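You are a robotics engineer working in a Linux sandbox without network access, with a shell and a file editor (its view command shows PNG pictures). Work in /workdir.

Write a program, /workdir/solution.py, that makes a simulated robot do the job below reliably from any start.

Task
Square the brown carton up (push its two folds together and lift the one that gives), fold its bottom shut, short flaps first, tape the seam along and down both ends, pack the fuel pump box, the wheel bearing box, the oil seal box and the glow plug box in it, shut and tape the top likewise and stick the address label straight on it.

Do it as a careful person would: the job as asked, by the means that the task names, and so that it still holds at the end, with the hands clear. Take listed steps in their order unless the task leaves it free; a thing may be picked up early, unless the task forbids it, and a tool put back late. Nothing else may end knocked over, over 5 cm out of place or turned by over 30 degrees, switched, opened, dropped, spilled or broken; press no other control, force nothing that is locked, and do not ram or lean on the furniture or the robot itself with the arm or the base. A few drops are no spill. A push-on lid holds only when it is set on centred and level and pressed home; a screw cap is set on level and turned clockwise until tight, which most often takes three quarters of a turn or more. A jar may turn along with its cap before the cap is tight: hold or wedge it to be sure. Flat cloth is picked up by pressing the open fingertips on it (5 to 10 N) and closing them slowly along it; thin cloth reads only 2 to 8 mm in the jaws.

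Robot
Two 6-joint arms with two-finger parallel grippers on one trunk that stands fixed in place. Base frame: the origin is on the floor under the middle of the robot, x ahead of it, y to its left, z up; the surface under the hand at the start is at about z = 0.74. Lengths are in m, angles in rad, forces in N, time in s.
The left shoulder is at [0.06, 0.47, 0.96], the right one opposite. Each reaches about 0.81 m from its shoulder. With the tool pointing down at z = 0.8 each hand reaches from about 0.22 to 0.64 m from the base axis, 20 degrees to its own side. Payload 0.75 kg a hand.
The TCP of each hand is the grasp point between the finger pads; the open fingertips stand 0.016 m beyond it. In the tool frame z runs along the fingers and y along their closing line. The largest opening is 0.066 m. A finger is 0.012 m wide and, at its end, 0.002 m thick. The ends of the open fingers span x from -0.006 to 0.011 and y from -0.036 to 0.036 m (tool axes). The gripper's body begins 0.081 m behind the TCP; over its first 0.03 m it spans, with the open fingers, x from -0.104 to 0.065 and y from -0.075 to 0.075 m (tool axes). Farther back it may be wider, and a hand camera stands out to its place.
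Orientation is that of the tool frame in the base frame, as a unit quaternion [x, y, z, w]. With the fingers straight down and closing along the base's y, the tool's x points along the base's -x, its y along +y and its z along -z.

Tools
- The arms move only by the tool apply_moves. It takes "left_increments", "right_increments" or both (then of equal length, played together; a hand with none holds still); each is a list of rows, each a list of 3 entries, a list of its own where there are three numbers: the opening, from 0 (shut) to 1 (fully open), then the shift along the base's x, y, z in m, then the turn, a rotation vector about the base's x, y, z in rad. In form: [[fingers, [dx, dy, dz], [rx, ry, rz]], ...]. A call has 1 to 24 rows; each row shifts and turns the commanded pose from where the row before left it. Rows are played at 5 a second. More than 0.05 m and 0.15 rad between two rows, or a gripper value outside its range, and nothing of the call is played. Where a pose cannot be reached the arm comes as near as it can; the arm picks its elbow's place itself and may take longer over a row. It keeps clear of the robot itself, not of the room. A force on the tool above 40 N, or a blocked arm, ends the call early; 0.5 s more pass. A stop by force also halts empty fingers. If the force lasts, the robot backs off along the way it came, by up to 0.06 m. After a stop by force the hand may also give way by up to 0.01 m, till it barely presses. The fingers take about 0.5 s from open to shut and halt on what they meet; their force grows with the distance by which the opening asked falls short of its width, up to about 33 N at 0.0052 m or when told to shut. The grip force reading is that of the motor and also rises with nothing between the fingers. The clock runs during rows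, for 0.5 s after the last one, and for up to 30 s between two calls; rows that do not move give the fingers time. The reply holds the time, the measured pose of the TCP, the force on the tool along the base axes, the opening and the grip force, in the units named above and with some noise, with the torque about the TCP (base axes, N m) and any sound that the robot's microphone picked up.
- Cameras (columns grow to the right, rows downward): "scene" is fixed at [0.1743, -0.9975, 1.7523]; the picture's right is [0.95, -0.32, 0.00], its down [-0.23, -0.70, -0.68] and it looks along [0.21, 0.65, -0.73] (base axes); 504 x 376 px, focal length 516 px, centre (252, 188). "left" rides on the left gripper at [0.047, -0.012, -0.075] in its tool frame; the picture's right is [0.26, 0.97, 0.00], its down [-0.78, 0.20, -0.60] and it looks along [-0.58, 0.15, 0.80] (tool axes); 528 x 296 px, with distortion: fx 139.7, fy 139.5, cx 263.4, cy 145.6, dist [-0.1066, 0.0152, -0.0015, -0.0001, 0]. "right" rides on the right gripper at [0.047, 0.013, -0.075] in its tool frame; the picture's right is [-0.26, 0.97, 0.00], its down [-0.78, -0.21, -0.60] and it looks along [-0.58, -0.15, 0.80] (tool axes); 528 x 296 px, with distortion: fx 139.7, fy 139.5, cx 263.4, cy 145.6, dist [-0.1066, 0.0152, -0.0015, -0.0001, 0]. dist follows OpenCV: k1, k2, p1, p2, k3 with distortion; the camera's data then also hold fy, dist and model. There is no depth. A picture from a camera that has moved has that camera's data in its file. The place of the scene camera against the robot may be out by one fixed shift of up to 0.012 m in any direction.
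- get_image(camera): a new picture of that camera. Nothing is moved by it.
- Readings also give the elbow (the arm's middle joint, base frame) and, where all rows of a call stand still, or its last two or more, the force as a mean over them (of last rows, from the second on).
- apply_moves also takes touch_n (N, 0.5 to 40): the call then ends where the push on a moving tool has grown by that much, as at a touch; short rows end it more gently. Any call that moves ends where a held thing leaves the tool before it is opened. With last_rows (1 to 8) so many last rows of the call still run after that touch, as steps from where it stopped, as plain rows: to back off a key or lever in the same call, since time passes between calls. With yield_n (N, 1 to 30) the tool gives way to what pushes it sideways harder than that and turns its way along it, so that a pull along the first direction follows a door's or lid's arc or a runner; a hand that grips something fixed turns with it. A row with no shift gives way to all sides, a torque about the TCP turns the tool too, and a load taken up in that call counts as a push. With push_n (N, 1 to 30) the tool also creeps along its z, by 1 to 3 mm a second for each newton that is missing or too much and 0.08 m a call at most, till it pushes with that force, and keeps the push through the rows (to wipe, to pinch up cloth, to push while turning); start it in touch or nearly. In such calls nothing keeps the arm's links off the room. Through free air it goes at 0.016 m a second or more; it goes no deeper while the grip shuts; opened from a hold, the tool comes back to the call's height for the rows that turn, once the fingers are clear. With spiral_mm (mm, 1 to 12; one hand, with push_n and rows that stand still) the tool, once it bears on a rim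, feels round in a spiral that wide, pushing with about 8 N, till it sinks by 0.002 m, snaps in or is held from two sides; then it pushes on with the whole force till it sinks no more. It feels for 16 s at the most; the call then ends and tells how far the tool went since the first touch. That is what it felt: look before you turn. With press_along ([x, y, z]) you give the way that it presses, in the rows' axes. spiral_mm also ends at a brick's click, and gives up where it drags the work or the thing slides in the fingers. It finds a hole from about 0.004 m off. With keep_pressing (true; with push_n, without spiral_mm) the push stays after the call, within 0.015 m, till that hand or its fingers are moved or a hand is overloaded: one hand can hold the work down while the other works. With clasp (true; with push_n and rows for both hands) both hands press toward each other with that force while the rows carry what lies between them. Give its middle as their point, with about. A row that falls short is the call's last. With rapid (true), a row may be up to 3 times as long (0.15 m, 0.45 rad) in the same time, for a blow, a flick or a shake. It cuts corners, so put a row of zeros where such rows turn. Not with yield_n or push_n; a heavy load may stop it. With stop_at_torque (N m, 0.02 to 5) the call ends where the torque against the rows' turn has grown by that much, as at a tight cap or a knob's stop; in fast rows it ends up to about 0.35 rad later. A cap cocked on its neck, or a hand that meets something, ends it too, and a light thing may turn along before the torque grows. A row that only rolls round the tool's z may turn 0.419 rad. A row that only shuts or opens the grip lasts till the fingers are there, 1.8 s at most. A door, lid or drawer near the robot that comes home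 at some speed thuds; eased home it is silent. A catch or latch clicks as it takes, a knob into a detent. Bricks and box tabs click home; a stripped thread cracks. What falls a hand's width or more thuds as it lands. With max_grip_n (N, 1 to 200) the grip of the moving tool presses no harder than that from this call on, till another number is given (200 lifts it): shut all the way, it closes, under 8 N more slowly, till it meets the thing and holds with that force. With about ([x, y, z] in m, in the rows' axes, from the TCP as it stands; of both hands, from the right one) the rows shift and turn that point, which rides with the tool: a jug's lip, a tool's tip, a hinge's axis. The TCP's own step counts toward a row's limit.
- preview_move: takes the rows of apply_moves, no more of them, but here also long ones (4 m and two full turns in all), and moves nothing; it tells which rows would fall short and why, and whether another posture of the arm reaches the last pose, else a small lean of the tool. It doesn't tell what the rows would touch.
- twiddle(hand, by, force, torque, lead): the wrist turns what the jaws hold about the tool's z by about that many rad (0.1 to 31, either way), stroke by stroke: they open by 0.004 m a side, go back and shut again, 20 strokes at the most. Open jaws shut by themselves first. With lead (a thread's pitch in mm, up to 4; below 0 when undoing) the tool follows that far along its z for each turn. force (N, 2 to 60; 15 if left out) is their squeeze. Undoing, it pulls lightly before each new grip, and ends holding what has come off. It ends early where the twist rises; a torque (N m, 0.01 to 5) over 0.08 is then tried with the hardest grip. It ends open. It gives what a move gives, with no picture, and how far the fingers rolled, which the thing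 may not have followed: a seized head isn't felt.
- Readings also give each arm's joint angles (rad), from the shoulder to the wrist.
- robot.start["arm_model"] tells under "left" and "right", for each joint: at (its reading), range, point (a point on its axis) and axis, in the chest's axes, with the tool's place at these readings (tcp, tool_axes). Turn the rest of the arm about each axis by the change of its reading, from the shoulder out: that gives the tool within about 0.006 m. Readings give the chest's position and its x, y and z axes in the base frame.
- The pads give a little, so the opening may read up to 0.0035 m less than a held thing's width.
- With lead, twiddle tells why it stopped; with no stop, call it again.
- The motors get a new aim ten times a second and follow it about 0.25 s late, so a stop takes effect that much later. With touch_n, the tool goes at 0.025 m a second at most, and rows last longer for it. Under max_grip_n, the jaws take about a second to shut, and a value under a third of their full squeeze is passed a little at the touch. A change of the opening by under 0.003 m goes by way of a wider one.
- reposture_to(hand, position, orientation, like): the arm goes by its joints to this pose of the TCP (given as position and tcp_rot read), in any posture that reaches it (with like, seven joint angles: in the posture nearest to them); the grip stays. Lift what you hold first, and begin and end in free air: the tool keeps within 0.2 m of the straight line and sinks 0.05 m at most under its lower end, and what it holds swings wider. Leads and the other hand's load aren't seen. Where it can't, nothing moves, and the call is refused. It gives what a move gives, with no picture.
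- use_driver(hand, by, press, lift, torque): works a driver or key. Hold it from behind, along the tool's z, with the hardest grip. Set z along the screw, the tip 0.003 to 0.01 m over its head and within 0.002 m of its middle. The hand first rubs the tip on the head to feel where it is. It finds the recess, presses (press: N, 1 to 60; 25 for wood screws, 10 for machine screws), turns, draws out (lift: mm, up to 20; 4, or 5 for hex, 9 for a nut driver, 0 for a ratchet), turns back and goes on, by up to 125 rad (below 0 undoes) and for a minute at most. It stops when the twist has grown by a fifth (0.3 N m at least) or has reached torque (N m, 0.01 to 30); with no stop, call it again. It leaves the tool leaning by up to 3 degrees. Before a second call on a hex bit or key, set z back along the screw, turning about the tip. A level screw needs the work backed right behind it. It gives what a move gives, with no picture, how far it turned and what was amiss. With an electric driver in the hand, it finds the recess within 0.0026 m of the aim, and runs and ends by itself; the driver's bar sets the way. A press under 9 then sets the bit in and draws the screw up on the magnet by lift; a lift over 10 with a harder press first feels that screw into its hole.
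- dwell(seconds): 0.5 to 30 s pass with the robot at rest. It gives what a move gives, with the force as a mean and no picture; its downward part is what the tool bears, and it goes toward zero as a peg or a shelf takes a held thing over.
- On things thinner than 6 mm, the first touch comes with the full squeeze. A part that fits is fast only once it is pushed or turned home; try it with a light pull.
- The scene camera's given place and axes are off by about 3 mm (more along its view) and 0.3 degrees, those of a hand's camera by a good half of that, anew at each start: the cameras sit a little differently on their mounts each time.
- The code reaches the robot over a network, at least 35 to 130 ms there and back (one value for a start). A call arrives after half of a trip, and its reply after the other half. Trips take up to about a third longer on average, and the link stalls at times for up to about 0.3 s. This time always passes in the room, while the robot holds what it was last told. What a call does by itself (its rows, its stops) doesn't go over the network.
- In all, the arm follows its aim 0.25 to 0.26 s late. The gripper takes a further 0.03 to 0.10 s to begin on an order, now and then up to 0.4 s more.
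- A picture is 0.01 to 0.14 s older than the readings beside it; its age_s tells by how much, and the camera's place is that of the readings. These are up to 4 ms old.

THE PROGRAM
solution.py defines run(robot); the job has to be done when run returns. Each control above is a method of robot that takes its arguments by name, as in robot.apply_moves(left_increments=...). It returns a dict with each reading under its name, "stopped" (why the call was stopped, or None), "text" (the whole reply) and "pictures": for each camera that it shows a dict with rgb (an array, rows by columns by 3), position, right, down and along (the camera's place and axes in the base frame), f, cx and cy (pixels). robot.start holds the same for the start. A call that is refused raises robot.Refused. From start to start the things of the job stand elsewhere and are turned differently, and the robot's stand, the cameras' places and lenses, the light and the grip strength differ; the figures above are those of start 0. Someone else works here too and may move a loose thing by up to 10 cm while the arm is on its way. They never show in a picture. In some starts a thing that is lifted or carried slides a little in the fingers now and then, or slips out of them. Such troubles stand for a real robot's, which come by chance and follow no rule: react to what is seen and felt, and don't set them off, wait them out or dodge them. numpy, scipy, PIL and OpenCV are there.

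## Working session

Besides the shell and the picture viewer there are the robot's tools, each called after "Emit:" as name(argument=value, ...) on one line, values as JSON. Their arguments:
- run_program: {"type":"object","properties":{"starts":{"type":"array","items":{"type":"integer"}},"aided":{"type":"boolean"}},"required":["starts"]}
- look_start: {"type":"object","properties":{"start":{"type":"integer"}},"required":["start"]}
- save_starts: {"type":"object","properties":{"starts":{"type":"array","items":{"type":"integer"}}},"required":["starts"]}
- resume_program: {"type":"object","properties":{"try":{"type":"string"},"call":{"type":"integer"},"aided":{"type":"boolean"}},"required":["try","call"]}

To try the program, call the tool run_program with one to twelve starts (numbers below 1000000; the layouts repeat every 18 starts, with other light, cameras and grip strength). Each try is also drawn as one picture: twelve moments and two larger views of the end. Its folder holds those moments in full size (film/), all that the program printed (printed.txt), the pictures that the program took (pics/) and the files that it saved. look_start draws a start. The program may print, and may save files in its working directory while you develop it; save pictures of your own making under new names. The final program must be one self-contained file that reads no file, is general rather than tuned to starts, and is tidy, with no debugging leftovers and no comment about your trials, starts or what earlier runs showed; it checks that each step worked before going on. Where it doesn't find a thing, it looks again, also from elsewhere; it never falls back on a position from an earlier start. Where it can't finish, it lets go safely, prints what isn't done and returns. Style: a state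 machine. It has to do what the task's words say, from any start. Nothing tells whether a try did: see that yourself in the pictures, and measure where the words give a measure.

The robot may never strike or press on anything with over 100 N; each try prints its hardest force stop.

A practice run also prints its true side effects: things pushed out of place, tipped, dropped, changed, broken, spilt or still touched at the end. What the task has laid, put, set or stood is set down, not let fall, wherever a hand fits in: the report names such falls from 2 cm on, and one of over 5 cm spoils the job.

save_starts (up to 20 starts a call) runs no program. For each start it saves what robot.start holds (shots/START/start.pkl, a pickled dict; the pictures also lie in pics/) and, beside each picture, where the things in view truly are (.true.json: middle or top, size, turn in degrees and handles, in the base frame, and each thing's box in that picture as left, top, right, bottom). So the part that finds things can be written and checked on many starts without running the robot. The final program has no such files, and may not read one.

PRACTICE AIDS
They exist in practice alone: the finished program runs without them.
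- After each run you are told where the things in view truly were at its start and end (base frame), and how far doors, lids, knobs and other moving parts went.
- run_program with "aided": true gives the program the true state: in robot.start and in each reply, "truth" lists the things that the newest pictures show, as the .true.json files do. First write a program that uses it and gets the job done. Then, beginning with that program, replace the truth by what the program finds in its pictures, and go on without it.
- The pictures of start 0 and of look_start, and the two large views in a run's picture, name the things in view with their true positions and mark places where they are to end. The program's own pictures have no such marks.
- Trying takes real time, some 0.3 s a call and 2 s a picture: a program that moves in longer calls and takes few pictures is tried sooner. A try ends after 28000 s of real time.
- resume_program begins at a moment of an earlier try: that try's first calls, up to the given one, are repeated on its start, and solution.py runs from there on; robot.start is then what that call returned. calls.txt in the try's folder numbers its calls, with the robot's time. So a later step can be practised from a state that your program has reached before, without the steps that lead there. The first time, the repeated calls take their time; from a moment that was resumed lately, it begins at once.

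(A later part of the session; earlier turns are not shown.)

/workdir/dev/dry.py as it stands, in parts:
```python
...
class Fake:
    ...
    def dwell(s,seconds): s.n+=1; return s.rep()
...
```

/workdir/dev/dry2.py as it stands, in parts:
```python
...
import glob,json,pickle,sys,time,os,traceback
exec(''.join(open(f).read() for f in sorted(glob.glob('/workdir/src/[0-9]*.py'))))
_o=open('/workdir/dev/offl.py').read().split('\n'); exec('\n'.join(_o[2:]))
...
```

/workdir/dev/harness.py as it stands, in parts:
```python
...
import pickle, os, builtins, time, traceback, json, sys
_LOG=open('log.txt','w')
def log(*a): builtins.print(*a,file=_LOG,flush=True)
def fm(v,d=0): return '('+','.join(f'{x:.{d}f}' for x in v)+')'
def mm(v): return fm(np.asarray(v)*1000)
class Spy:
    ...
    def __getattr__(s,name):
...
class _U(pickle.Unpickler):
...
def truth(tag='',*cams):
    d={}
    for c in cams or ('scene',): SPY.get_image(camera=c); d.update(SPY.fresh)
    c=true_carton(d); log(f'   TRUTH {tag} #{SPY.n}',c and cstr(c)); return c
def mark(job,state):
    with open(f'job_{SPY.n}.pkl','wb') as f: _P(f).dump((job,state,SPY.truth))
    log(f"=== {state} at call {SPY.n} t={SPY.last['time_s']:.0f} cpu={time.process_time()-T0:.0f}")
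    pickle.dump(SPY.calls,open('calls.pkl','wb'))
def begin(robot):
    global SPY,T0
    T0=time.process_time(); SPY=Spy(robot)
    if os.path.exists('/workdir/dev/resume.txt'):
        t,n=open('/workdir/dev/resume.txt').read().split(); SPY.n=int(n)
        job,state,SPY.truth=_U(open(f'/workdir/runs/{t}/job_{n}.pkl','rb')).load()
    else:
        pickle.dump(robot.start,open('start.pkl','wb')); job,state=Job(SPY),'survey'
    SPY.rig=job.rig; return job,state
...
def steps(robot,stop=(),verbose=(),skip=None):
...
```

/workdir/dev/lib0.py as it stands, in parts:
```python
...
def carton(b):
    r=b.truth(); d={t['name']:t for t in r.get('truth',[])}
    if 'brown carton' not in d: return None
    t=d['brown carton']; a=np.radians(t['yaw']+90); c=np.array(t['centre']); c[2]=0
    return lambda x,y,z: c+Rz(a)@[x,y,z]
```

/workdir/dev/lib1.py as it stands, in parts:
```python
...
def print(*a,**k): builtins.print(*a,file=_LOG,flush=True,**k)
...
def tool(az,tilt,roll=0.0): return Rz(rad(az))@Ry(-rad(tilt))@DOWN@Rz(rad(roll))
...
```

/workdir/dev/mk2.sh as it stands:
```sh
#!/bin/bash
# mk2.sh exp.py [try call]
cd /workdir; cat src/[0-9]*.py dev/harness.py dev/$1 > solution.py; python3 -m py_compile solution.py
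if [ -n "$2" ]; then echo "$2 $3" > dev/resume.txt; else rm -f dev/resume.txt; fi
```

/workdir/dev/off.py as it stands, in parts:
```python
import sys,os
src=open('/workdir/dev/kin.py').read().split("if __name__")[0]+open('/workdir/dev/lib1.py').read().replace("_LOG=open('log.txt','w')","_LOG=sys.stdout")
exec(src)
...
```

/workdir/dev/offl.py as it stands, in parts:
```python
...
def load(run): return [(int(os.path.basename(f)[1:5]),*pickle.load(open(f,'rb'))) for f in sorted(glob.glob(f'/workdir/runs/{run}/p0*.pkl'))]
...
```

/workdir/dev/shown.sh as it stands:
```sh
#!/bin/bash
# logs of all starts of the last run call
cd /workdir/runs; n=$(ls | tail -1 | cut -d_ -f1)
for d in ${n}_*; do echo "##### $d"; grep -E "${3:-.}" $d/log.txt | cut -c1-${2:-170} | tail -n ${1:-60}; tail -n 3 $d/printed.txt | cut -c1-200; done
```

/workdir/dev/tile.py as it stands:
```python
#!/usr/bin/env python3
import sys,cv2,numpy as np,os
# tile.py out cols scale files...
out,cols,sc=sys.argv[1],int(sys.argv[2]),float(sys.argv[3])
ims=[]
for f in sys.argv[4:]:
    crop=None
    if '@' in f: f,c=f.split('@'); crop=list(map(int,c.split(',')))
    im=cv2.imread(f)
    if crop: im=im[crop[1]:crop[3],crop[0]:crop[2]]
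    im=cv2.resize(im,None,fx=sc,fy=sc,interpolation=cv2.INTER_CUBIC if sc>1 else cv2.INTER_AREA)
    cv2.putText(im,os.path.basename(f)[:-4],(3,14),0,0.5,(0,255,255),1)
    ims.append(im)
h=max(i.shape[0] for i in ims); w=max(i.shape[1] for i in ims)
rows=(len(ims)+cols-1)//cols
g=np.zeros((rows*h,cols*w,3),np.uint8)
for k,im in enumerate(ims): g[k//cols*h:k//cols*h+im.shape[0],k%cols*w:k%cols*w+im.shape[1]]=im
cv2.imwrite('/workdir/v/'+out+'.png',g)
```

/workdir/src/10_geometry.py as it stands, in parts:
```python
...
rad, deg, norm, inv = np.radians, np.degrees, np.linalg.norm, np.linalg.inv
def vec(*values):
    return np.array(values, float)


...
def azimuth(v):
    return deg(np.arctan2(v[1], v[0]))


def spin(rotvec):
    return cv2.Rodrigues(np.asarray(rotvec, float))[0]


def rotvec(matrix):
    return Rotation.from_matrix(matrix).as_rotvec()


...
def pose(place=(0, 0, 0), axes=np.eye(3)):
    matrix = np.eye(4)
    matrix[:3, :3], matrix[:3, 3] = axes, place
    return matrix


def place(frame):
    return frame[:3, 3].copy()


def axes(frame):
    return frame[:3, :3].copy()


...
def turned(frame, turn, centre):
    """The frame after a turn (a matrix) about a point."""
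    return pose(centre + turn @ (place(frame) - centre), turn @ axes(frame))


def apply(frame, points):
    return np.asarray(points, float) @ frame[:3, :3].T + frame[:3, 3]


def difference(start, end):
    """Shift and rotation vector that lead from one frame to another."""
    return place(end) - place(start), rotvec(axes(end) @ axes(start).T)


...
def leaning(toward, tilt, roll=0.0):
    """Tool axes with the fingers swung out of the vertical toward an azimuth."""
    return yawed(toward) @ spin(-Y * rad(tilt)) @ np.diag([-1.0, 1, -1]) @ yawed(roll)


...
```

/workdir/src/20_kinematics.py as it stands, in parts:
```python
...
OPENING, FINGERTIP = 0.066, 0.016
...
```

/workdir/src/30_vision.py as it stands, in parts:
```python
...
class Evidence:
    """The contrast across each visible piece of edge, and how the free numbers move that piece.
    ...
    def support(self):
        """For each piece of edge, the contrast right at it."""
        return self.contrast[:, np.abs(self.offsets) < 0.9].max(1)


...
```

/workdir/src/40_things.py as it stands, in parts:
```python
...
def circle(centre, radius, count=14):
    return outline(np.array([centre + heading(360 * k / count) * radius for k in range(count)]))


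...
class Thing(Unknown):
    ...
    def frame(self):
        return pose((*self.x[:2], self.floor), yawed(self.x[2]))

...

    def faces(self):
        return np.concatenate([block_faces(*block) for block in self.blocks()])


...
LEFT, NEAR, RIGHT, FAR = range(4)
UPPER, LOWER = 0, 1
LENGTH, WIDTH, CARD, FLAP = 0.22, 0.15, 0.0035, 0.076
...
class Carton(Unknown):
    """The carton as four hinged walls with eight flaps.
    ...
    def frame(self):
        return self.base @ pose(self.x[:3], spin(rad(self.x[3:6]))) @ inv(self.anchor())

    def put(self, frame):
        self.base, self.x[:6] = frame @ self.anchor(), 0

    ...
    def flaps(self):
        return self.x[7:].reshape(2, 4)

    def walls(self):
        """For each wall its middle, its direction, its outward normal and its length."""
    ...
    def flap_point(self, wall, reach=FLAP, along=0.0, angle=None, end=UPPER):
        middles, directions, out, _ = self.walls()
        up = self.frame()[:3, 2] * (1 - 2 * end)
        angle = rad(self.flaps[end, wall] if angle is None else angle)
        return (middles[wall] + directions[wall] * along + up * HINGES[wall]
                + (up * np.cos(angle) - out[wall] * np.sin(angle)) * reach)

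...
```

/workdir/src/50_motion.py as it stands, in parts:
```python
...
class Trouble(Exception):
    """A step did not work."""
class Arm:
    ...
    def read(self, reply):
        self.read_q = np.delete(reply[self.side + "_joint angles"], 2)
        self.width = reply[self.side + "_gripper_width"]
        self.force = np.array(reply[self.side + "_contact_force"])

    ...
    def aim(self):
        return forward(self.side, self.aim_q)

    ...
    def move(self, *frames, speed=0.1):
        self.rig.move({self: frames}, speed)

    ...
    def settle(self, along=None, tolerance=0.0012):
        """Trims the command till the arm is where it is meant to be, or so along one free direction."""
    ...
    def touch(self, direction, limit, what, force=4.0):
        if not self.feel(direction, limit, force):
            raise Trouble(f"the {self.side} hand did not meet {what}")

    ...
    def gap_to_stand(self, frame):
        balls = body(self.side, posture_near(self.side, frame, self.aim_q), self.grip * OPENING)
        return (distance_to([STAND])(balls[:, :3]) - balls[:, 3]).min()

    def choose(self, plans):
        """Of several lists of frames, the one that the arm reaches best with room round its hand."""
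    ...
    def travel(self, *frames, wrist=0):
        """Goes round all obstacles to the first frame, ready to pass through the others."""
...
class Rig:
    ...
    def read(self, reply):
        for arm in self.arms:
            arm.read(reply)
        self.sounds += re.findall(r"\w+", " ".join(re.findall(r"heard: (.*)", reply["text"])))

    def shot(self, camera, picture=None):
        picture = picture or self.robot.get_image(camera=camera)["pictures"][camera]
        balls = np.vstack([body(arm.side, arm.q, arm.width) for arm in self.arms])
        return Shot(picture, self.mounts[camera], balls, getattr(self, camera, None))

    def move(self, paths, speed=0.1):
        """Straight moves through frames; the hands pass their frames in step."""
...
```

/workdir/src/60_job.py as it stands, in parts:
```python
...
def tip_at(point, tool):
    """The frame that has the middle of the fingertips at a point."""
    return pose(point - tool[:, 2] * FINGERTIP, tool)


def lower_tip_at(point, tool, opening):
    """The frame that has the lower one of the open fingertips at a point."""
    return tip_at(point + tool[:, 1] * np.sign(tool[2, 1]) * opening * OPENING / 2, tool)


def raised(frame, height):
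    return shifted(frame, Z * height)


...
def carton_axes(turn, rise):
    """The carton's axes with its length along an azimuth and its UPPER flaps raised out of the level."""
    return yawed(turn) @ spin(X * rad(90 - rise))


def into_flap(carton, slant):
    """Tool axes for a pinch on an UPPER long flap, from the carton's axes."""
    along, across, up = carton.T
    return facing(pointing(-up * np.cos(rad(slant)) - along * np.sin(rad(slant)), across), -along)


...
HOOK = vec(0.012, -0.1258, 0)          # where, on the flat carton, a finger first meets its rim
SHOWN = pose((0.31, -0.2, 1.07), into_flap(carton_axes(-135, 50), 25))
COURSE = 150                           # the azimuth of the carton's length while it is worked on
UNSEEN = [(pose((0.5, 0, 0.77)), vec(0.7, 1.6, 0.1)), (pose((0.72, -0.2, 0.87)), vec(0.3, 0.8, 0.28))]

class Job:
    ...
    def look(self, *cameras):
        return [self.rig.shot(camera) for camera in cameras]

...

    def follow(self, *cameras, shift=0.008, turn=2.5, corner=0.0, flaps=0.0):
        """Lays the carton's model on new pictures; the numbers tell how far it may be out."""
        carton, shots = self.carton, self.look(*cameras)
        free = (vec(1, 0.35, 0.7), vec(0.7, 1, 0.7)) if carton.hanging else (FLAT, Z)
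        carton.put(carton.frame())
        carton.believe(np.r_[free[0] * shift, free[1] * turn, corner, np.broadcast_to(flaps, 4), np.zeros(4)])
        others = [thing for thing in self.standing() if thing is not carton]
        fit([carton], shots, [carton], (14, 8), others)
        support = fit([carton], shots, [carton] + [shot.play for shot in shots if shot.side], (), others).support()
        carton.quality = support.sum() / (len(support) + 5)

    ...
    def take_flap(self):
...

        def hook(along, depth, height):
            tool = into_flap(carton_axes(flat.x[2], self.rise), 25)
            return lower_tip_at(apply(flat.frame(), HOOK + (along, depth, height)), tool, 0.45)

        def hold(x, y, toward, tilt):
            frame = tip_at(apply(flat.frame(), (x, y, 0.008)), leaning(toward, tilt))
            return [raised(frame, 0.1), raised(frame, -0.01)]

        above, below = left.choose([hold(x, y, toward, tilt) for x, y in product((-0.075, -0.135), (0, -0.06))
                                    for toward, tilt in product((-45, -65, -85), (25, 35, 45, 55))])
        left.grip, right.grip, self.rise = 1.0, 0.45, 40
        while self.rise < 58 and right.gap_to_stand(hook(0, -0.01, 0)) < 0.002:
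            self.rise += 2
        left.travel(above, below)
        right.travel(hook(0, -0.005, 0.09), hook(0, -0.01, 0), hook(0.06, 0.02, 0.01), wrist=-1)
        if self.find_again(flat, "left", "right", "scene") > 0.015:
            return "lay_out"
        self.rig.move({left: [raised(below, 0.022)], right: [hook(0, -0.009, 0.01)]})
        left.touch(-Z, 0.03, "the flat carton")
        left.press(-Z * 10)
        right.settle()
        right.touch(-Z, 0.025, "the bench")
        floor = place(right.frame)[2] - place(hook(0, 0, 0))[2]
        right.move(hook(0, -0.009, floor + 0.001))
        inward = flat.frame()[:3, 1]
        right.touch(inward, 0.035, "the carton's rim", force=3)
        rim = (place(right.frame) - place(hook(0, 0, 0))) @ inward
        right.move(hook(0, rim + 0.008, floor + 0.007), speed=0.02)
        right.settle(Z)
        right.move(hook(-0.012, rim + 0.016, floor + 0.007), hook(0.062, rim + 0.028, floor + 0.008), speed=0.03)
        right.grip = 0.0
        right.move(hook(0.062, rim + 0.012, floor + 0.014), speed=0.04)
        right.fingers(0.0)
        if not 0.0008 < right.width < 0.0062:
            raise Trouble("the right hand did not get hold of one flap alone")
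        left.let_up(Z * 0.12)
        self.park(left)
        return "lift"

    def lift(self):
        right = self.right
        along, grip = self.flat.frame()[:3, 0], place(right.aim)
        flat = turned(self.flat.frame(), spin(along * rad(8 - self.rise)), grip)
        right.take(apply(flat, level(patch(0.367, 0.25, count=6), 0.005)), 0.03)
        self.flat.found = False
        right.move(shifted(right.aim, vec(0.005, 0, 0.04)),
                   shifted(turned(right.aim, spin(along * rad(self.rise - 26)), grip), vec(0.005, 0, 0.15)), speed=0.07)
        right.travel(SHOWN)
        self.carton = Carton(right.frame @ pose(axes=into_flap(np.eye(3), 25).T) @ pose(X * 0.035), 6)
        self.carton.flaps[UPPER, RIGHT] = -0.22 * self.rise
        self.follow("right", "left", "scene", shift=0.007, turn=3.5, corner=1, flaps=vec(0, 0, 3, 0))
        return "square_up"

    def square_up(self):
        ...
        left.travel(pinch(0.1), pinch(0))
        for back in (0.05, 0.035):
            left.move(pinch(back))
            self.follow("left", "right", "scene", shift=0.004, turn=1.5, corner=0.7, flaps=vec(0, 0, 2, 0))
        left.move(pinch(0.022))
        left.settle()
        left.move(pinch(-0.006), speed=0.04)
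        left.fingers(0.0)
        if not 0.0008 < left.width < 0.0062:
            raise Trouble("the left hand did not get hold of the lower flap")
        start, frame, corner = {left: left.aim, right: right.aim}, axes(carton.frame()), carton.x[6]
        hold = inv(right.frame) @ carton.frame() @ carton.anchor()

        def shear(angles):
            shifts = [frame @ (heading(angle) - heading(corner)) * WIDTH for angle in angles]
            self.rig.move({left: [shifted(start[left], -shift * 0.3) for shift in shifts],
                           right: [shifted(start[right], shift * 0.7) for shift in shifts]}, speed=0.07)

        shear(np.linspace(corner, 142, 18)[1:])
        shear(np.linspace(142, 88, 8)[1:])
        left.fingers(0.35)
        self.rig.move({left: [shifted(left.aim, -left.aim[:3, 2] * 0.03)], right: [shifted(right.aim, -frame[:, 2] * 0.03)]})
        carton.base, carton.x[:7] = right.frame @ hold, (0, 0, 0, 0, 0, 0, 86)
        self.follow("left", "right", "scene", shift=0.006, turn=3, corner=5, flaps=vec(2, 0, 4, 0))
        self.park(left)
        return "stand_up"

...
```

```bash
cd /workdir; dev/shown.sh 22 200 "follow|TROUBLE|TRUTH|===|REFUSED|NOTE|fingers|touch"
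```

```text
##### 060_start1
=== lay_out at call 31 t=44 cpu=16
=== take_flap at call 45 t=74 cpu=19
=== lift at call 81 t=116 cpu=20
  follow #87 o(420,-203,961) az-132 w(-0.53,0.45,0.71) th6 U(-0,-0,-6,1) L(1,1,-1,-0) | q0.33 e(-25,-32,3) r(-5,-2,-2) th-0 U(0,0,-4,-1)
=== square_up at call 87 t=126 cpu=21
  follow #92 o(420,-203,962) az-132 w(-0.53,0.46,0.71) th6 U(-0,-0,-6,1) L(1,1,-1,-0) | q0.39 e(-28,-31,-3) r(-3,0,-1) th+1 U(0,0,-2,-1)
  follow #96 o(420,-202,963) az-132 w(-0.53,0.46,0.71) th6 U(-0,-0,-6,1) L(1,1,-1,-0) | q0.41 e(-29,-34,-3) r(-3,0,-1) th+2 U(0,0,-0,-1)
    fingers:184 #100 l (335,-158,1035) e(2,1,-1) r(0,-0,0) F(-2,4,-0) w2.4 lee0.50
    fingers:197 #104 l (283,-172,1000) e(-0,0,-8) r(1,1,0) F(1,-3,-1) w23.2 lee0.36
  follow #108 o(471,-210,958) az-134 w(-0.53,0.50,0.68) th85 U(-1,-0,-8,1) L(1,1,-1,-0) | q0.34 e(-23,-23,0) r(-0,1,1) th+0 U(-2,0,1,-1)
=== stand_up at call 110 t=159 cpu=22
  follow #114 o(415,-224,952) az151 w(0.02,0.04,1.00) th83 U(-1,-0,-8,1) L(1,1,-1,-0) | q0.33 e(-29,17,-0) r(1,-1,1) th+1 U(-2,0,1,-1)
  follow #118 o(417,-222,882) az151 w(0.02,0.03,1.00) th82 U(-1,-0,-8,1) L(1,1,-1,-0) | q0.32 e(-28,15,-0) r(0,-1,1) th+1 U(-2,0,2,-1)
    touch:226 #121 r (374,-290,1000) e(1,1,2) r(0,-0,0) F(-3,1,9) w2.4 lee0.27
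  follow #126 o(417,-215,866) az152 w(0.00,-0.00,1.00) th82 U(-1,-0,-8,1) L(1,1,-1,-0) | q0.48 e(-1,4,0) r(-0,-0,-0) th+0 U(-2,0,1,-1)
=== fold_short at call 126 t=170 cpu=23
##### 060_start12
=== lay_out at call 31 t=46 cpu=16
=== take_flap at call 58 t=92 cpu=21
TROUBLE take_flap the right hand did not get hold of one flap alone
   TRUTH trouble #91 o(450,-205,746) az-100 w(-0.98,0.17,-0.00) th2 U(-0,-0,-16,0) L(0,0,-1,0)
##### 060_start4
=== lay_out at call 31 t=50 cpu=16
=== take_flap at call 31 t=50 cpu=17
=== lift at call 65 t=108 cpu=18
  follow #71 o(416,-201,963) az-133 w(-0.53,0.49,0.70) th6 U(-0,-0,-7,1) L(1,0,-0,-1) | q0.54 e(-4,-10,8) r(3,1,0) th+2 U(0,0,10,-1)
=== square_up at call 71 t=120 cpu=18
  follow #76 o(416,-200,964) az-134 w(-0.53,0.48,0.70) th6 U(-0,-0,-7,1) L(1,0,-0,-1) | q0.51 e(-3,-9,7) r(3,1,0) th+2 U(0,0,10,-1)
  follow #80 o(416,-200,964) az-134 w(-0.53,0.48,0.70) th6 U(-0,-0,-7,1) L(1,0,-0,-1) | q0.51 e(-2,-8,7) r(4,1,0) th+2 U(0,0,11,-1)
    fingers:184 #87 l (361,-134,1064) e(5,3,11) r(-1,-1,0) F(-1,1,2) w4.6 lee0.64
      NOTE #88 stops so far: 1
      NOTE #88 stopped in row 19 (left hand): the arm was blocked; the commanded pose is now the measured one
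TROUBLE square_up a move was cut short: stopped in row 19 (left hand): the arm was blocked; the commanded pose is now the measured one
   TRUTH trouble #91 o(469,-169,984) az-123 w(-0.57,0.50,0.65) th7 U(-0,-0,-7,1) L(1,1,-0,-1)
##### 060_start9
=== lay_out at call 31 t=45 cpu=16
=== take_flap at call 45 t=75 cpu=19
TROUBLE take_flap the right hand did not get hold of one flap alone
   TRUTH trouble #78 o(455,-229,746) az-81 w(-0.99,-0.16,-0.00) th2 U(0,-0,-25,0) L(0,0,-1,0)
```

```bash
cd /workdir; for s in 12 9; do tail -n 5 runs/060_start$s/log.txt | cut -c1-200; done; grep -E "^ +(move|settle|travel|fingers)" runs/060_start4/log.txt | cut -c1-150 | tail -8; cat > /tmp/a.py <<'E'
import sys; sys.path.insert(0,'/workdir/dev')
import glob,pickle,os
src=''.join(open(f).read() for f in sorted(glob.glob('/workdir/src/[0-9]*.py')))
h=open('/workdir/dev/harness.py').read().replace("_LOG=open('log.txt','w')","_LOG=sys.stdout")
exec(src+h)
for run,n in (('060_start1',87),('060_start4',71)):
    job,state,_=_U(open(f'/workdir/runs/{run}/job_{n}.pkl','rb')).load() if 0 else (None,None,None)
    class U(_U):
        def persistent_load(s,n): return None if n=='SPY' else globals()[n]
    job,state,_=U(open(f'/workdir/runs/{run}/job_{n}.pkl','rb')).load()
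    f=pickle.load(open(f'/workdir/runs/{run}/f{n:04d}.pkl','rb'))
    t=Carton(np.eye(4),0); t.x[6:]=f[3][1]; t.hanging=True; t.put(f[3][0])
    nominal=job.right.frame@pose(axes=into_flap(np.eye(3),25).T)
    rel=inv(nominal)@t.base
    print(run,'rim in nominal',mm(place(rel)),fm(deg(rotvec(axes(rel)))),'w',job.right.width,job.rise,[fm(deg(a.offsets.x),1) for a in job.rig.arms])
E
python3 /tmp/a.py; ls runs/060_start4/pics | grep png | tail -12
```

```text
  again #65 brown carton moved 1 q0.58 at(440,-204)255 err(4,3,0)
TROUBLE take_flap the right hand did not get hold of one flap alone
 #88 l (413,-58,765) e(-0,-6,2) r(-1,-0,0) F(0,-0,15) w66.1 lee0.25
 #88 r (317,-253,778) e(1,-0,3) r(0,-1,0) F(4,3,-5) w9.4 lee0.48
   TRUTH trouble #91 o(450,-205,746) az-100 w(-0.98,0.17,-0.00) th2 U(-0,-0,-16,0) L(0,0,-1,0)
  again #51 brown carton moved 1 q0.56 at(450,-223)277 err(2,-1,0)
TROUBLE take_flap the right hand did not get hold of one flap alone
 #75 l (429,-90,766) e(2,-9,11) r(-2,-1,-0) F(-1,-1,15) w66.0 lee0.20
 #75 r (356,-316,782) e(6,1,6) r(0,-2,-0) F(4,4,-4) w6.3 lee0.40
   TRUTH trouble #78 o(455,-229,746) az-81 w(-0.99,-0.16,-0.00) th2 U(0,-0,-25,0) L(0,0,-1,0)
    travel:177 #72 l (345,-49,1103) e(1,-1,-3) r(0,0,0) F(-2,2,-0) w24.8 lee0.67
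    move:179 #73 l (349,-93,1079) e(0,-2,-2) r(0,-0,0) F(-2,2,-1) w24.8 lee0.63
    move:179 #77 l (351,-105,1073) e(-1,-1,-2) r(-0,-0,-0) F(-2,4,-1) w24.8 lee0.65
    move:181 #81 l (352,-115,1069) e(-0,-1,1) r(0,-0,-0) F(-1,4,-2) w24.8 lee0.66
    settle:182 #85 l (351,-114,1068) e(-2,-1,0) r(0,-0,-0) F(1,-2,-0) w24.8 lee0.66
    move:183 #86 l (360,-132,1062) e(5,5,9) r(-1,-0,0) F(-3,5,-0) w24.8 lee0.64
    fingers:184 #87 l (361,-134,1064) e(5,3,11) r(-1,-1,0) F(-1,1,2) w4.6 lee0.64
060_start1 rim in nominal (6,2,-8) (-1,4,1) w 0.0024 42 ['(1.6,0.4,-0.2,-3.6,-1.0,-0.7)', '(0.3,-0.2,0.2,-0.5,-0.6,-2.0)']
060_start4 rim in nominal (4,-2,-3) (-1,2,0) w 0.0024 40 ['(-1.4,-0.4,-0.0,4.0,1.4,-1.7)', '(0.4,-0.1,0.2,-1.2,0.2,0.7)']
084_right.png
085_left.png
086_scene.png
089_left.png
091_right.png
092_scene.png
094_left.png
095_right.png
096_scene.png
106_scene.png
107_left.png
108_right.png
```

```bash
cd /workdir; cat > /tmp/b.py <<'E'
import sys
import glob,pickle,os
src=''.join(open(f).read() for f in sorted(glob.glob('/workdir/src/[0-9]*.py')))
h=open('/workdir/dev/harness.py').read().replace("_LOG=open('log.txt','w')","_LOG=sys.stdout")
exec(src+h)
class U(_U):
    def persistent_load(s,n): return None if n=='SPY' else globals()[n]
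def loadjob(run,n): return U(open(f'/workdir/runs/{run}/job_{n}.pkl','rb')).load()[0]
def lastjob(run,n): return loadjob(run,max(k for k in (int(os.path.basename(f)[4:-4]) for f in glob.glob(f'/workdir/runs/{run}/job_*.pkl')) if k<=n))
def shot_of(job,run,n):
    c,pic,tr,rd=pickle.load(open(f'/workdir/runs/{run}/p{n:04d}.pkl','rb')); rd=dict(rd); rd['text']=''; job.rig.read(rd); return job.rig.shot(c,pic)
def draw(shot,things,name,sc=2,others=()):
    ev=Evidence(things,[shot],[],5,others); im=cv2.resize(shot.rgb[...,::-1],None,fx=sc,fy=sc,interpolation=cv2.INTER_CUBIC)
    for u,s in zip(ev.pixels,ev.support() if len(ev.edge) else []): cv2.circle(im,tuple(np.round((u+0.5)*sc-0.5).astype(int)),1,(0,255,0) if s>0.5 else (255,0,255),-1)
    cv2.imwrite(name,im)
def truecarton(run,n):
    f=pickle.load(open(f'/workdir/runs/{run}/f{n:04d}.pkl','rb'))
    t=Carton(np.eye(4),0); t.x[6:]=f[3][1]; t.hanging=False; t.put(f[3][0]); return t
E
cp /tmp/b.py dev/ana.py; cat > /tmp/a.py <<'E'
exec(open('/workdir/dev/ana.py').read())
run='060_start4'; job=lastjob(run,80); t=truecarton(run,80)
for k,n in enumerate((78,79,80)): draw(shot_of(job,run,n),[t],f'/workdir/v/t{k}.png')
E
python3 /tmp/a.py; python3 dev/tile.py out 2 0.75 v/t0.png v/t1.png v/t2.png
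```

```text
(no output)
```

View /workdir/v/out.png

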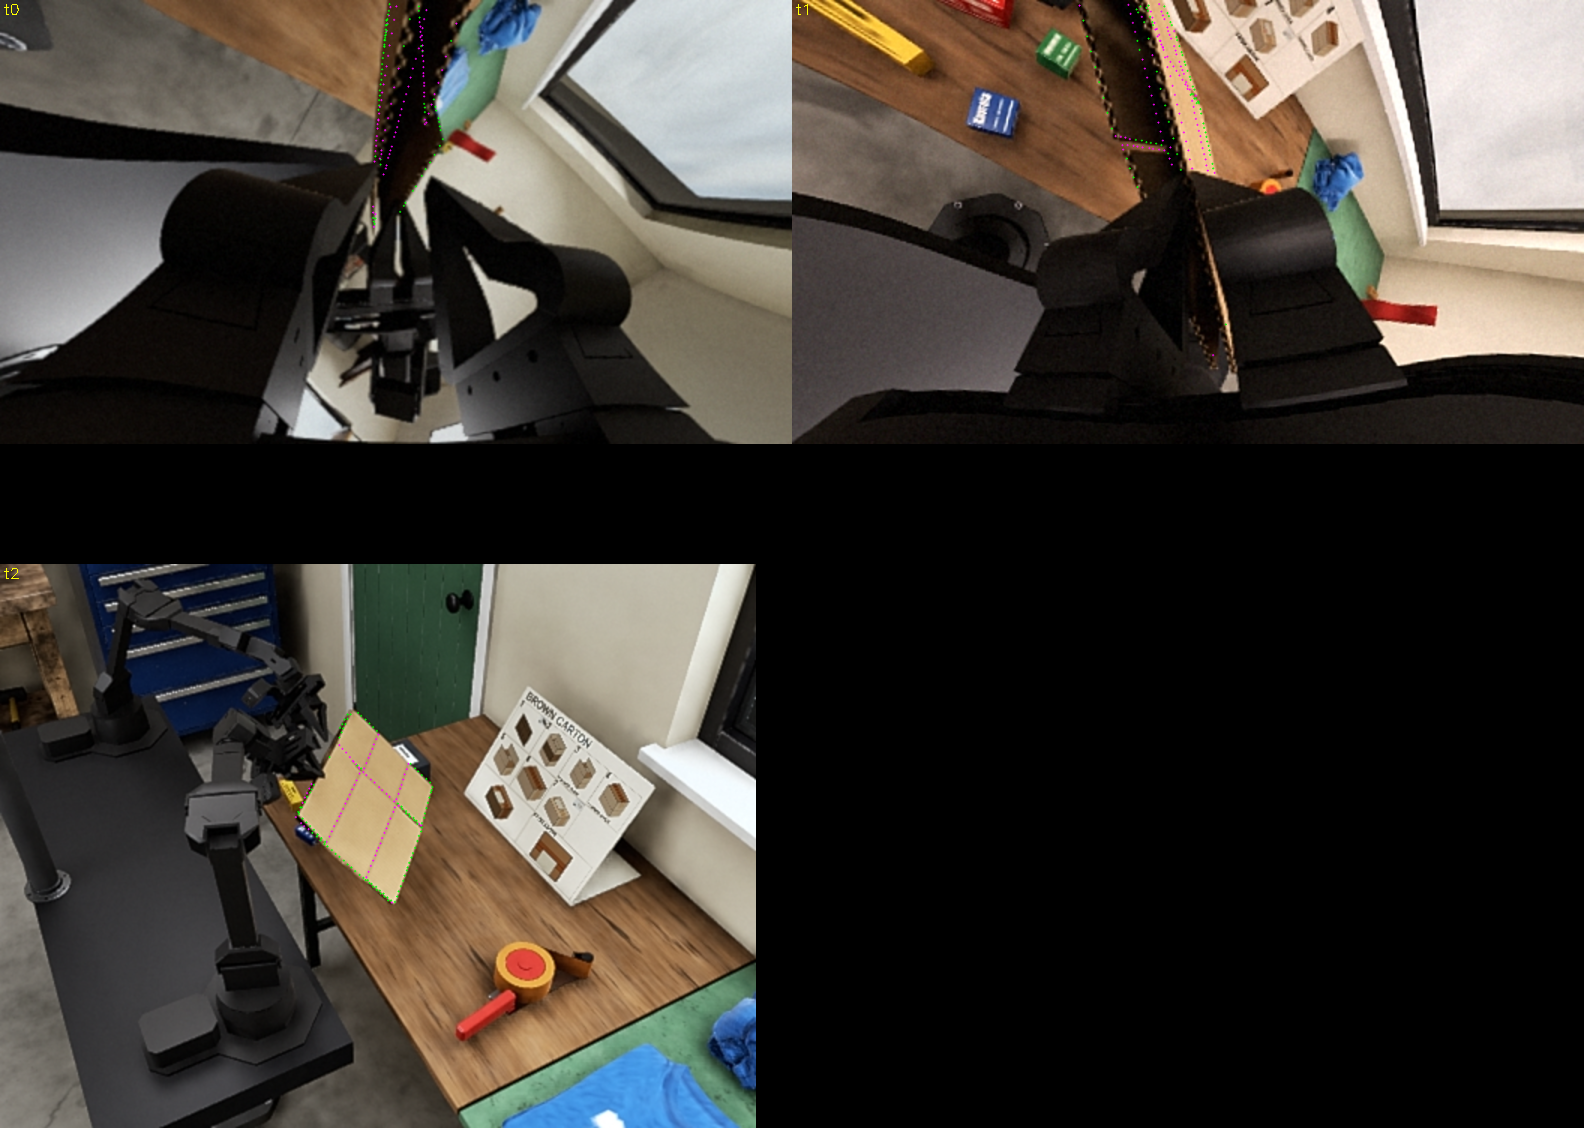

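```bash
cd /workdir; python3 - <<'E'
p='src/60_job.py'; s=open(p).read()
old=s[s.index("        def hook(along, depth, height):"):s.index("        def hold(x, y, toward, tilt):")]
new='''        def hook(*where):
            """The lower fingertip at a place by the rim, the hand as flat as the robot's stand allows."""
            frames = [lower_tip_at(apply(flat.frame(), HOOK + where), into_flap(carton_axes(flat.x[2], rise), 25), 0.45)
                      for rise in range(40, 60, 2)]
            return next((frame for frame in frames if right.gap_to_stand(frame) > 0), frames[-1])

        def tip():
            return min((apply(inv(flat.frame()) @ right.frame, (0, k * right.width / 2, FINGERTIP)) - HOOK
                        for k in (1, -1)), key=lambda point: point[2])

'''
s=s.replace(old,new)
s=s.replace('''        left.grip, right.grip, self.rise = 1.0, 0.45, 40
        while self.rise < 58 and right.gap_to_stand(hook(0, -0.01, 0)) < 0.002:
            self.rise += 2
''','''        left.grip, right.grip = 1.0, 0.45
''')
s=s.replace("right.travel(hook(0, -0.005, 0.09), hook(0, -0.01, 0), hook(0.06, 0.02, 0.01), wrist=-1)","right.travel(raised(hook(0, -0.009, 0), 0.09), hook(0, -0.009, 0), hook(0.06, 0.02, 0.01), wrist=-1)")
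s=s.replace("right: [hook(0, -0.009, 0.01)]})","right: [raised(hook(0, -0.009, 0), 0.01)]})")
s=s.replace("floor = place(right.frame)[2] - place(hook(0, 0, 0))[2]\n        right.move(hook(0, -0.009, floor + 0.001))","floor = tip()[2]\n        right.move(raised(hook(0, -0.009, 0), floor + 0.001))")
s=s.replace('''        inward = flat.frame()[:3, 1]
        right.touch(inward, 0.035, "the carton's rim", force=3)
        rim = (place(right.frame) - place(hook(0, 0, 0))) @ inward
''','''        right.touch(flat.frame()[:3, 1], 0.035, "the carton's rim", force=3)
        rim = tip()[1]
''')
s=s.replace('''        if not 0.0008 < right.width < 0.0062:
            raise Trouble("the right hand did not get hold of one flap alone")
''','''        if right.width < 0.0008:
            raise Trouble("the right hand missed the flap")
''')
s=s.replace('''        flat = turned(self.flat.frame(), spin(along * rad(8 - self.rise)), grip)
''','''        rise = deg(np.arccos(abs(right.aim[2, 1])))
        flat = turned(self.flat.frame(), spin(along * rad(8 - rise)), grip)
''').replace("rad(self.rise - 26)","rad(rise - 26)")
s=s.replace('''        right.travel(SHOWN)
''','''        if not 0.0008 < right.width < 0.0048:
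            raise Trouble("the right hand does not hold one flap alone")
        right.travel(SHOWN)
''')
s=s.replace("@ pose(X * 0.035), 6)","@ pose((0.005, 0, -0.005)), 6)").replace("= -0.22 * self.rise","= -7.5")
s=s.replace("0.0008 < left.width < 0.0062","0.0008 < left.width < 0.0042")
s=s.replace('''        shear(np.linspace(corner, 142, 18)[1:])
        shear(np.linspace(142, 88, 8)[1:])
''','''        shear(np.linspace(corner, 147, 18)[1:])
        for arm in (left, right):
            arm.settle(frame[:, 0])
        shear(np.linspace(147, 90, 8)[1:])
''')
open(p,'w').write(s)
E
cat > /tmp/a.py <<'E'
exec(open('/workdir/dev/ana.py').read())
class S: pass
for run,ns in (('060_start4',(71,76,80)),('060_start1',(87,92,96))):
    job=lastjob(run,ns[0]); first=True
    for n in ns:
        shots=[shot_of(job,run,k) for k in (n-2,n-1,n)]; job.look=lambda *a:shots; t=truecarton(run,n)
        if first:
            job.carton=Carton(job.right.frame @ pose(axes=into_flap(np.eye(3), 25).T) @ pose((0.005,0,-0.005)), 6); job.carton.flaps[0,2]=-7.5
        c=job.carton
        def e(): return mm(axes(t.frame()).T@(c.flap_point(LEFT,FLAP,0.055)-t.flap_point(LEFT,FLAP,0.055)))
        e0=e()
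        job.follow(**(dict(shift=0.007, turn=3.5, corner=1, flaps=vec(0, 0, 3, 0)) if first else dict(shift=0.004, turn=1.5, corner=0.7, flaps=vec(0, 0, 2, 0)))); first=False
        print(run,n,e0,e(),fm(deg(difference(t.frame(),c.frame())[1])),fm(c.x[6:11]-t.x[6:11],1),round(c.quality,2))
E
python3 /tmp/a.py
```

```text
060_start4 71 (1,-0,-6) (2,-2,-2) (-1,-1,0) (-1.1,0.3,0.0,-2.8,-0.7) 0.53
060_start4 76 (2,-3,-4) (1,-2,-2) (0,-1,0) (-0.6,0.3,0.0,-2.5,-0.7) 0.53
060_start4 80 (1,-2,-2) (0,-1,-1) (0,-1,0) (-0.8,0.3,0.0,-2.8,-0.7) 0.53
060_start1 87 (-1,-4,-5) (1,3,12) (3,1,-0) (3.2,0.4,0.0,6.2,-0.7) 0.52
060_start1 92 (2,3,11) (1,2,6) (2,1,-1) (3.5,0.4,0.0,6.0,-0.7) 0.5
060_start1 96 (1,2,6) (0,1,4) (2,1,-1) (3.9,0.4,0.0,6.3,-0.7) 0.5
```

```bash
cd /workdir; python3 - <<'E'
p='src/40_things.py'; s=open(p).read()
s=s.replace('''    def faces(self):
        middles, along, out, lengths = self.walls()
''','''    def near(self, wall, inward, height, along=0.0):
        """A point given from the middle of an UPPER flap's hinge."""
        _, directions, out, _ = self.walls()
        return self.flap_point(wall, 0) - out[wall] * inward + Z * height + directions[wall] * along

    def faces(self):
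        middles, along, out, lengths = self.walls()
''')
open(p,'w').write(s)
p='src/60_job.py'; s=open(p).read()
s=s.replace('''    def follow(self, *cameras, shift=0.008, turn=2.5, corner=0.0, flaps=0.0):
        """Lays the carton's model on new pictures; the numbers tell how far it may be out."""
        carton, shots = self.carton, self.look(*cameras)
''','''    def follow(self, *cameras, shift=0.008, turn=2.5, corner=0.0, flaps=0.0):
        """Lays the carton's model on new pictures; the numbers tell how far it may be out."""
        carton, shots = self.carton, self.look(*cameras)
''')
s+='''
    # -------- folding the flaps

    def rake(self, wall):
        """Folds a short flap with the sloping back of a finger, so that the carton is pressed down as well."""
        carton, arm, out = self.carton, self.right, self.carton.walls()[2][wall]
        angles = rad(np.linspace(carton.flaps[UPPER, wall], 53, 5))
        way = [(FLAP * np.sin(a) - 0.018, FLAP * np.cos(a) - 0.016) for a in angles]
        way = [np.add(way[0], (-0.004, 0.05)), np.add(way[0], (-0.004, 0.012)), *way,
               (0.053, 0.013), (0.055, -0.002), (0.04, -0.012), (0.024, -0.018)]
        tools = [leaning(azimuth(out), 30, roll) for roll in (90, -90)]
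        frames = arm.choose([[tip_at(carton.near(wall, *point) - tool[:, 0] * 0.015, tool) for point in way] for tool in tools])
        arm.grip = 0.0
        arm.travel(*frames)
        arm.move(frames[1])
        arm.settle()
        arm.move(*frames[2:], speed=0.05)
        arm.settle(Z)
        self.rig.robot.dwell(seconds=CREASING)
        arm.move(frames[-3], raised(frames[-3], 0.13))

    def fold_short(self):
        for wall in (FAR, NEAR):
            self.rake(wall)
            self.carton.flaps[UPPER, wall] = 66
            self.follow("right", "scene", corner=1.5, flaps=np.eye(4)[wall] * 7 + 1)
        return "fold_long"
'''
s=s.replace("UNSEEN = [","CREASING = 3                           # seconds for which a flap is held bent\nUNSEEN = [")
open(p,'w').write(s)
E
cat > dev/x3.py <<'E'
def run(robot):
    global CREASING
    job=steps(robot,stop=('fold_short',),verbose=('square_up',))
    if job.carton is None or job.carton.hanging: return
    D=SPY.__getattr__('dwell')
    for wall,CREASING in ((FAR,0.5),(NEAR,30)):
        SPY.verbose=True
        SPY.dwell=lambda **k:(D(**k),truth('deep','scene','right'))
        job.rake(wall); job.carton.flaps[UPPER,wall]=66
        job.follow("right", "scene", corner=1.5, flaps=np.eye(4)[wall] * 7 + 1)
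    D(seconds=30); truth('later','scene','right'); mark(job,'fold_long')
E
dev/mk2.sh x3.py
```

```text
(no output)
```

Emit:
run_program(starts=[4,12,9], aided=true)

```text
start 4: the program ran to its end; ended at 280 s after 154 calls; force stops 0; side effects: none; picture: runs/061_start4/film.png
truly, at the start (base frame, m): brown carton middle [0.475, -0.177, 0.742], turned -90.0 degrees; fuel pump box middle [0.499, 0.108, 0.76], turned -65.0 degrees; brown carton inside top [0.43, -0.177, 0.818], turned -90.0 degrees; wheel bearing box middle [0.361, -0.005, 0.752], turned 19.0 degrees; oil seal box middle [0.504, -0.023, 0.756], turned 6.0 degrees; glow plug box middle [0.37, 0.138, 0.754], turned -94.0 degrees; address label middle [0.61, 0.083, 0.815], turned -90.0 degrees; brown carton left bottom flap middle [0.39, -0.142, 0.748], turned to 0.0 degrees (shut 90.0, open 0.0); brown carton front bottom flap middle [0.386, -0.177, 0.742], turned to 0.0 degrees (shut 90.0, open 0.0); brown carton back bottom flap middle [0.386, -0.327, 0.751], turned to 0.0 degrees (shut 90.0, open 0.0); brown carton left wall middle [0.475, -0.142, 0.748], turned to 2.0 degrees (shut 90.0, open 0.0); brown carton back wall middle [0.475, -0.327, 0.751], turned to 178.0 degrees (shut 90.0, open 0.0); brown carton left top flap middle [0.56, -0.142, 0.748], turned to 0.0 degrees (shut 90.0, open 0.0); brown carton front top flap middle [0.564, -0.177, 0.742], turned to 0.0 degrees (shut 90.0, open 0.0); brown carton back top flap middle [0.564, -0.327, 0.751], turned to 0.0 degrees (shut 90.0, open 0.0)
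truly, at the end (base frame, m): brown carton middle [0.449, -0.147, 0.866], turned 149.0 degrees; fuel pump box middle [0.499, 0.108, 0.76], turned -65.0 degrees; brown carton inside top [0.41, -0.213, 0.911], turned 149.0 degrees; wheel bearing box middle [0.361, -0.005, 0.752], turned 19.0 degrees; glow plug box middle [0.37, 0.138, 0.754], turned -94.0 degrees; address label middle [0.61, 0.083, 0.815], turned -90.0 degrees; brown carton front bottom flap middle [0.45, -0.147, 0.955], turned to -1.0 degrees (shut 90.0, open 0.0); brown carton right bottom flap middle [0.341, -0.173, 0.928], turned to 67.3 degrees (shut 90.0, open 0.0); brown carton back bottom flap middle [0.361, -0.282, 0.955], turned to -10.9 degrees (shut 90.0, open 0.0); brown carton left bottom flap middle [0.474, -0.25, 0.929], turned to 66.0 degrees (shut 90.0, open 0.0); brown carton right wall middle [0.311, -0.154, 0.866], turned to 87.4 degrees (shut 90.0, open 0.0); brown carton back wall middle [0.365, -0.276, 0.866], turned to 92.6 degrees (shut 90.0, open 0.0); brown carton left wall middle [0.503, -0.269, 0.866], turned to 87.4 degrees (shut 90.0, open 0.0); brown carton right top flap middle [0.312, -0.154, 0.782], turned to 0.9 degrees (shut 90.0, open 0.0); brown carton front top flap middle [0.449, -0.148, 0.778], turned to 1.0 degrees (shut 90.0, open 0.0); brown carton back top flap middle [0.365, -0.275, 0.778], turned to 1.0 degrees (shut 90.0, open 0.0)
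truly, parts that move: brown carton left bottom flap turns from 90 (shut) to 0 (open) degrees: 0 at the start, 0 to 114.3 on the way, 66 at the end; brown carton front bottom flap turns from 90 (shut) to 0 (open) degrees: 0 at the start, -6.7 to 0 on the way, -1 at the end; brown carton back bottom flap turns from 90 (shut) to 0 (open) degrees: 0 at the start, -23.8 to 0 on the way, -10.9 at the end; brown carton left wall turns from 90 (shut) to 0 (open) degrees: 2 at the start, 2 to 135 on the way, 87.4 at the end; brown carton back wall turns from 90 (shut) to 0 (open) degrees: 178 at the start, 45 to 178 on the way, 92.6 at the end; brown carton left top flap turns from 90 (shut) to 0 (open) degrees: 0 at the start, -1.1 to 0 on the way, -1 at the end; brown carton front top flap turns from 90 (shut) to 0 (open) degrees: 0 at the start, 0 to 1.4 on the way, 1 at the end; brown carton back top flap turns from 90 (shut) to 0 (open) degrees: 0 at the start, -2 to 1.2 on the way, 1 at the end

start 12: the program ran to its end; ended at 98 s after 64 calls; force stops 0; side effects: none; picture: runs/061_start12/film.png
truly, at the start (base frame, m): fuel pump box middle [0.407, 0.208, 0.76], turned -153.0 degrees; brown carton inside top [0.334, -0.163, 0.818], turned -112.0 degrees; wheel bearing box middle [0.298, 0.024, 0.752], turned -158.0 degrees; oil seal box middle [0.388, 0.034, 0.756], turned -123.0 degrees; glow plug box middle [0.302, 0.192, 0.754], turned 70.0 degrees; address label middle [0.56, 0.119, 0.815], turned -70.0 degrees; brown carton left bottom flap middle [0.309, -0.115, 0.748], turned to 0.0 degrees (shut 90.0, open 0.0); brown carton front bottom flap middle [0.293, -0.147, 0.742], turned to 0.0 degrees (shut 90.0, open 0.0);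 brown carton left wall middle [0.388, -0.147, 0.748], turned to 2.0 degrees (shut 90.0, open 0.0); brown carton back bottom flap middle [0.237, -0.286, 0.751], turned to 0.0 degrees (shut 90.0, open 0.0); brown carton left top flap middle [0.467, -0.179, 0.748], turned to 0.0 degrees (shut 90.0, open 0.0); brown carton back wall middle [0.319, -0.319, 0.751], turned to 178.0 degrees (shut 90.0, open 0.0); brown carton front top flap middle [0.457, -0.213, 0.742], turned to 0.0 degrees (shut 90.0, open 0.0); brown carton back top flap middle [0.402, -0.352, 0.751], turned to 0.0 degrees (shut 90.0, open 0.0); label feeder middle [0.585, 0.127, 0.777], turned -70.0 degrees; leaflet middle [0.674, -0.203, 0.873], turned -105.0 degrees
truly, at the end (base frame, m): fuel pump box middle [0.407, 0.208, 0.76], turned -153.0 degrees; brown carton inside top [0.409, -0.131, 0.818], turned -107.0 degrees; wheel bearing box middle [0.298, 0.024, 0.752], turned -158.0 degrees; oil seal box middle [0.388, 0.034, 0.756], turned -123.0 degrees; glow plug box middle [0.302, 0.192, 0.754], turned 70.0 degrees; address label middle [0.56, 0.119, 0.815], turned -70.0 degrees; brown carton back wall middle [0.407, -0.287, 0.751], turned to 178.0 degrees (shut 90.0, open 0.0); brown carton left bottom flap middle [0.381, -0.085, 0.748], turned to 0.0 degrees (shut 90.0, open 0.0); brown carton left wall middle [0.462, -0.11, 0.748], turned to 2.0 degrees (shut 90.0, open 0.0); brown carton front bottom flap middle [0.367, -0.118, 0.742], turned to 0.1 degrees (shut 90.0, open 0.0); brown carton back bottom flap middle [0.322, -0.261, 0.751], turned to 0.0 degrees (shut 90.0, open 0.0); brown carton back top flap middle [0.492, -0.313, 0.751], turned to 0.0 degrees (shut 90.0, open 0.0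); brown carton front top flap middle [0.536, -0.17, 0.742], turned to 0.0 degrees (shut 90.0, open 0.0); brown carton left top flap middle [0.543, -0.135, 0.748], turned to 0.0 degrees (shut 90.0, open 0.0); leaflet middle [0.674, -0.203, 0.873], turned -105.0 degrees; label feeder middle [0.585, 0.127, 0.777], turned -70.0 degrees
truly, parts that move: brown carton left bottom flap turns from 90 (shut) to 0 (open) degrees: 0 at the start, 0 to 0 on the way, 0 at the end; brown carton front bottom flap turns from 90 (shut) to 0 (open) degrees: 0 at the start, 0 to 0.1 on the way, 0.1 at the end; brown carton left wall turns from 90 (shut) to 0 (open) degrees: 2 at the start, 2 to 2 on the way, 2 at the end; brown carton back bottom flap turns from 90 (shut) to 0 (open) degrees: 0 at the start, 0 to 0 on the way, 0 at the end; brown carton left top flap turns from 90 (shut) to 0 (open) degrees: 0 at the start, 0 to 0 on the way, 0 at the end; brown carton back wall turns from 90 (shut) to 0 (open) degrees: 178 at the start, 178 to 178 on the way, 178 at the end; brown carton front top flap turns from 90 (shut) to 0 (open) degrees: 0 at the start, 0 to 0 on the way, 0 at the end; brown carton back top flap turns from 90 (shut) to 0 (open) degrees: 0 at the start, 0 to 0 on the way, 0 at the end

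start 9: the program ran to its end; ended at 150 s after 106 calls; force stops 0; side effects: sp carton back bottom is still touched; sp carton front bottom is still touched; picture: runs/061_start9/film.png
truly, at the start (base frame, m): brown carton middle [0.4, -0.149, 0.742], turned -85.0 degrees; fuel pump box middle [0.417, 0.181, 0.76], turned 72.0 degrees; brown carton inside top [0.356, -0.153, 0.818], turned -85.0 degrees; wheel bearing box middle [0.298, 0.028, 0.752], turned -1.0 degrees; oil seal box middle [0.415, 0.045, 0.756], turned -101.0 degrees; glow plug box middle [0.3, 0.14, 0.754], turned 82.0 degrees; address label middle [0.539, 0.17, 0.815], turned -105.0 degrees; brown carton back wall middle [0.414, -0.298, 0.751], turned to 178.0 degrees (shut 90.0, open 0.0); brown carton back top flap middle [0.503, -0.29, 0.751], turned to 0.0 degrees (shut 90.0, open 0.0); brown carton back bottom flap middle [0.326, -0.306, 0.751], turned to 0.0 degrees (shut 90.0, open 0.0); brown carton left wall middle [0.397, -0.114, 0.748], turned to 2.0 degrees (shut 90.0, open 0.0); brown carton front top flap middle [0.489, -0.141, 0.742], turned to 0.0 degrees (shut 90.0, open 0.0); brown carton front bottom flap middle [0.312, -0.157, 0.742], turned to 0.0 degrees (shut 90.0, open 0.0); brown carton left top flap middle [0.481, -0.106, 0.748], turned to 0.0 degrees (shut 90.0, open 0.0); brown carton left bottom flap middle [0.312, -0.122, 0.748], turned to 0.0 degrees (shut 90.0, open 0.0); leaflet middle [0.676, -0.19, 0.873], turned -81.0 degrees
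truly, at the end (base frame, m): brown carton middle [0.434, -0.221, 0.932], turned -152.0 degrees; fuel pump box middle [0.417, 0.181, 0.76], turned 72.0 degrees; brown carton inside top [0.465, -0.218, 1.015], turned -152.0 degrees; wheel bearing box middle [0.298, 0.028, 0.752], turned -1.0 degrees; oil seal box middle [0.415, 0.045, 0.756], turned -101.0 degrees; glow plug box middle [0.3, 0.14, 0.754], turned 82.0 degrees; address label middle [0.539, 0.17, 0.815], turned -105.0 degrees; brown carton back bottom flap middle [0.305, -0.228, 1.05], turned to -9.3 degrees (shut 90.0, open 0.0); brown carton right bottom flap middle [0.267, -0.239, 1.047], turned to -0.4 degrees (shut 90.0, open 0.0); brown carton front bottom flap middle [0.417, -0.151, 0.984], turned to 0.8 degrees (shut 90.0, open 0.0); brown carton left bottom flap middle [0.453, -0.143, 0.978], turned to -0.2 degrees (shut 90.0, open 0.0); brown carton back wall middle [0.319, -0.295, 0.994], turned to 174.5 degrees (shut 90.0, open 0.0); brown carton right wall middle [0.283, -0.306, 0.998], turned to 5.5 degrees (shut 90.0, open 0.0); brown carton left wall middle [0.469, -0.21, 0.928], turned to 5.5 degrees (shut 90.0, open 0.0); brown carton back top flap middle [0.336, -0.366, 0.943], turned to -0.8 degrees (shut 90.0, open 0.0); brown carton right top flap middle [0.3, -0.374, 0.949], turned to 1.1 degrees (shut 90.0, open 0.0)
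truly, parts that move: brown carton back wall turns from 90 (shut) to 0 (open) degrees: 178 at the start, 174.3 to 178 on the way, 174.5 at the end; brown carton back top flap turns from 90 (shut) to 0 (open) degrees: 0 at the start, -0.9 to 0 on the way, -0.8 at the end; brown carton back bottom flap turns from 90 (shut) to 0 (open) degrees: 0 at the start, -25.7 to 0 on the way, -9.3 at the end; brown carton left wall turns from 90 (shut) to 0 (open) degrees: 2 at the start, 2 to 5.7 on the way, 5.5 at the end; brown carton front top flap turns from 90 (shut) to 0 (open) degrees: 0 at the start, 0 to 1.3 on the way, 1.3 at the end; brown carton front bottom flap turns from 90 (shut) to 0 (open) degrees: 0 at the start, 0 to 0.8 on the way, 0.8 at the end; brown carton left top flap turns from 90 (shut) to 0 (open) degrees: 0 at the start, -1.2 to 0 on the way, -1.2 at the end; brown carton left bottom flap turns from 90 (shut) to 0 (open) degrees: 0 at the start, -0.2 to 0 on the way, -0.2 at the end
```

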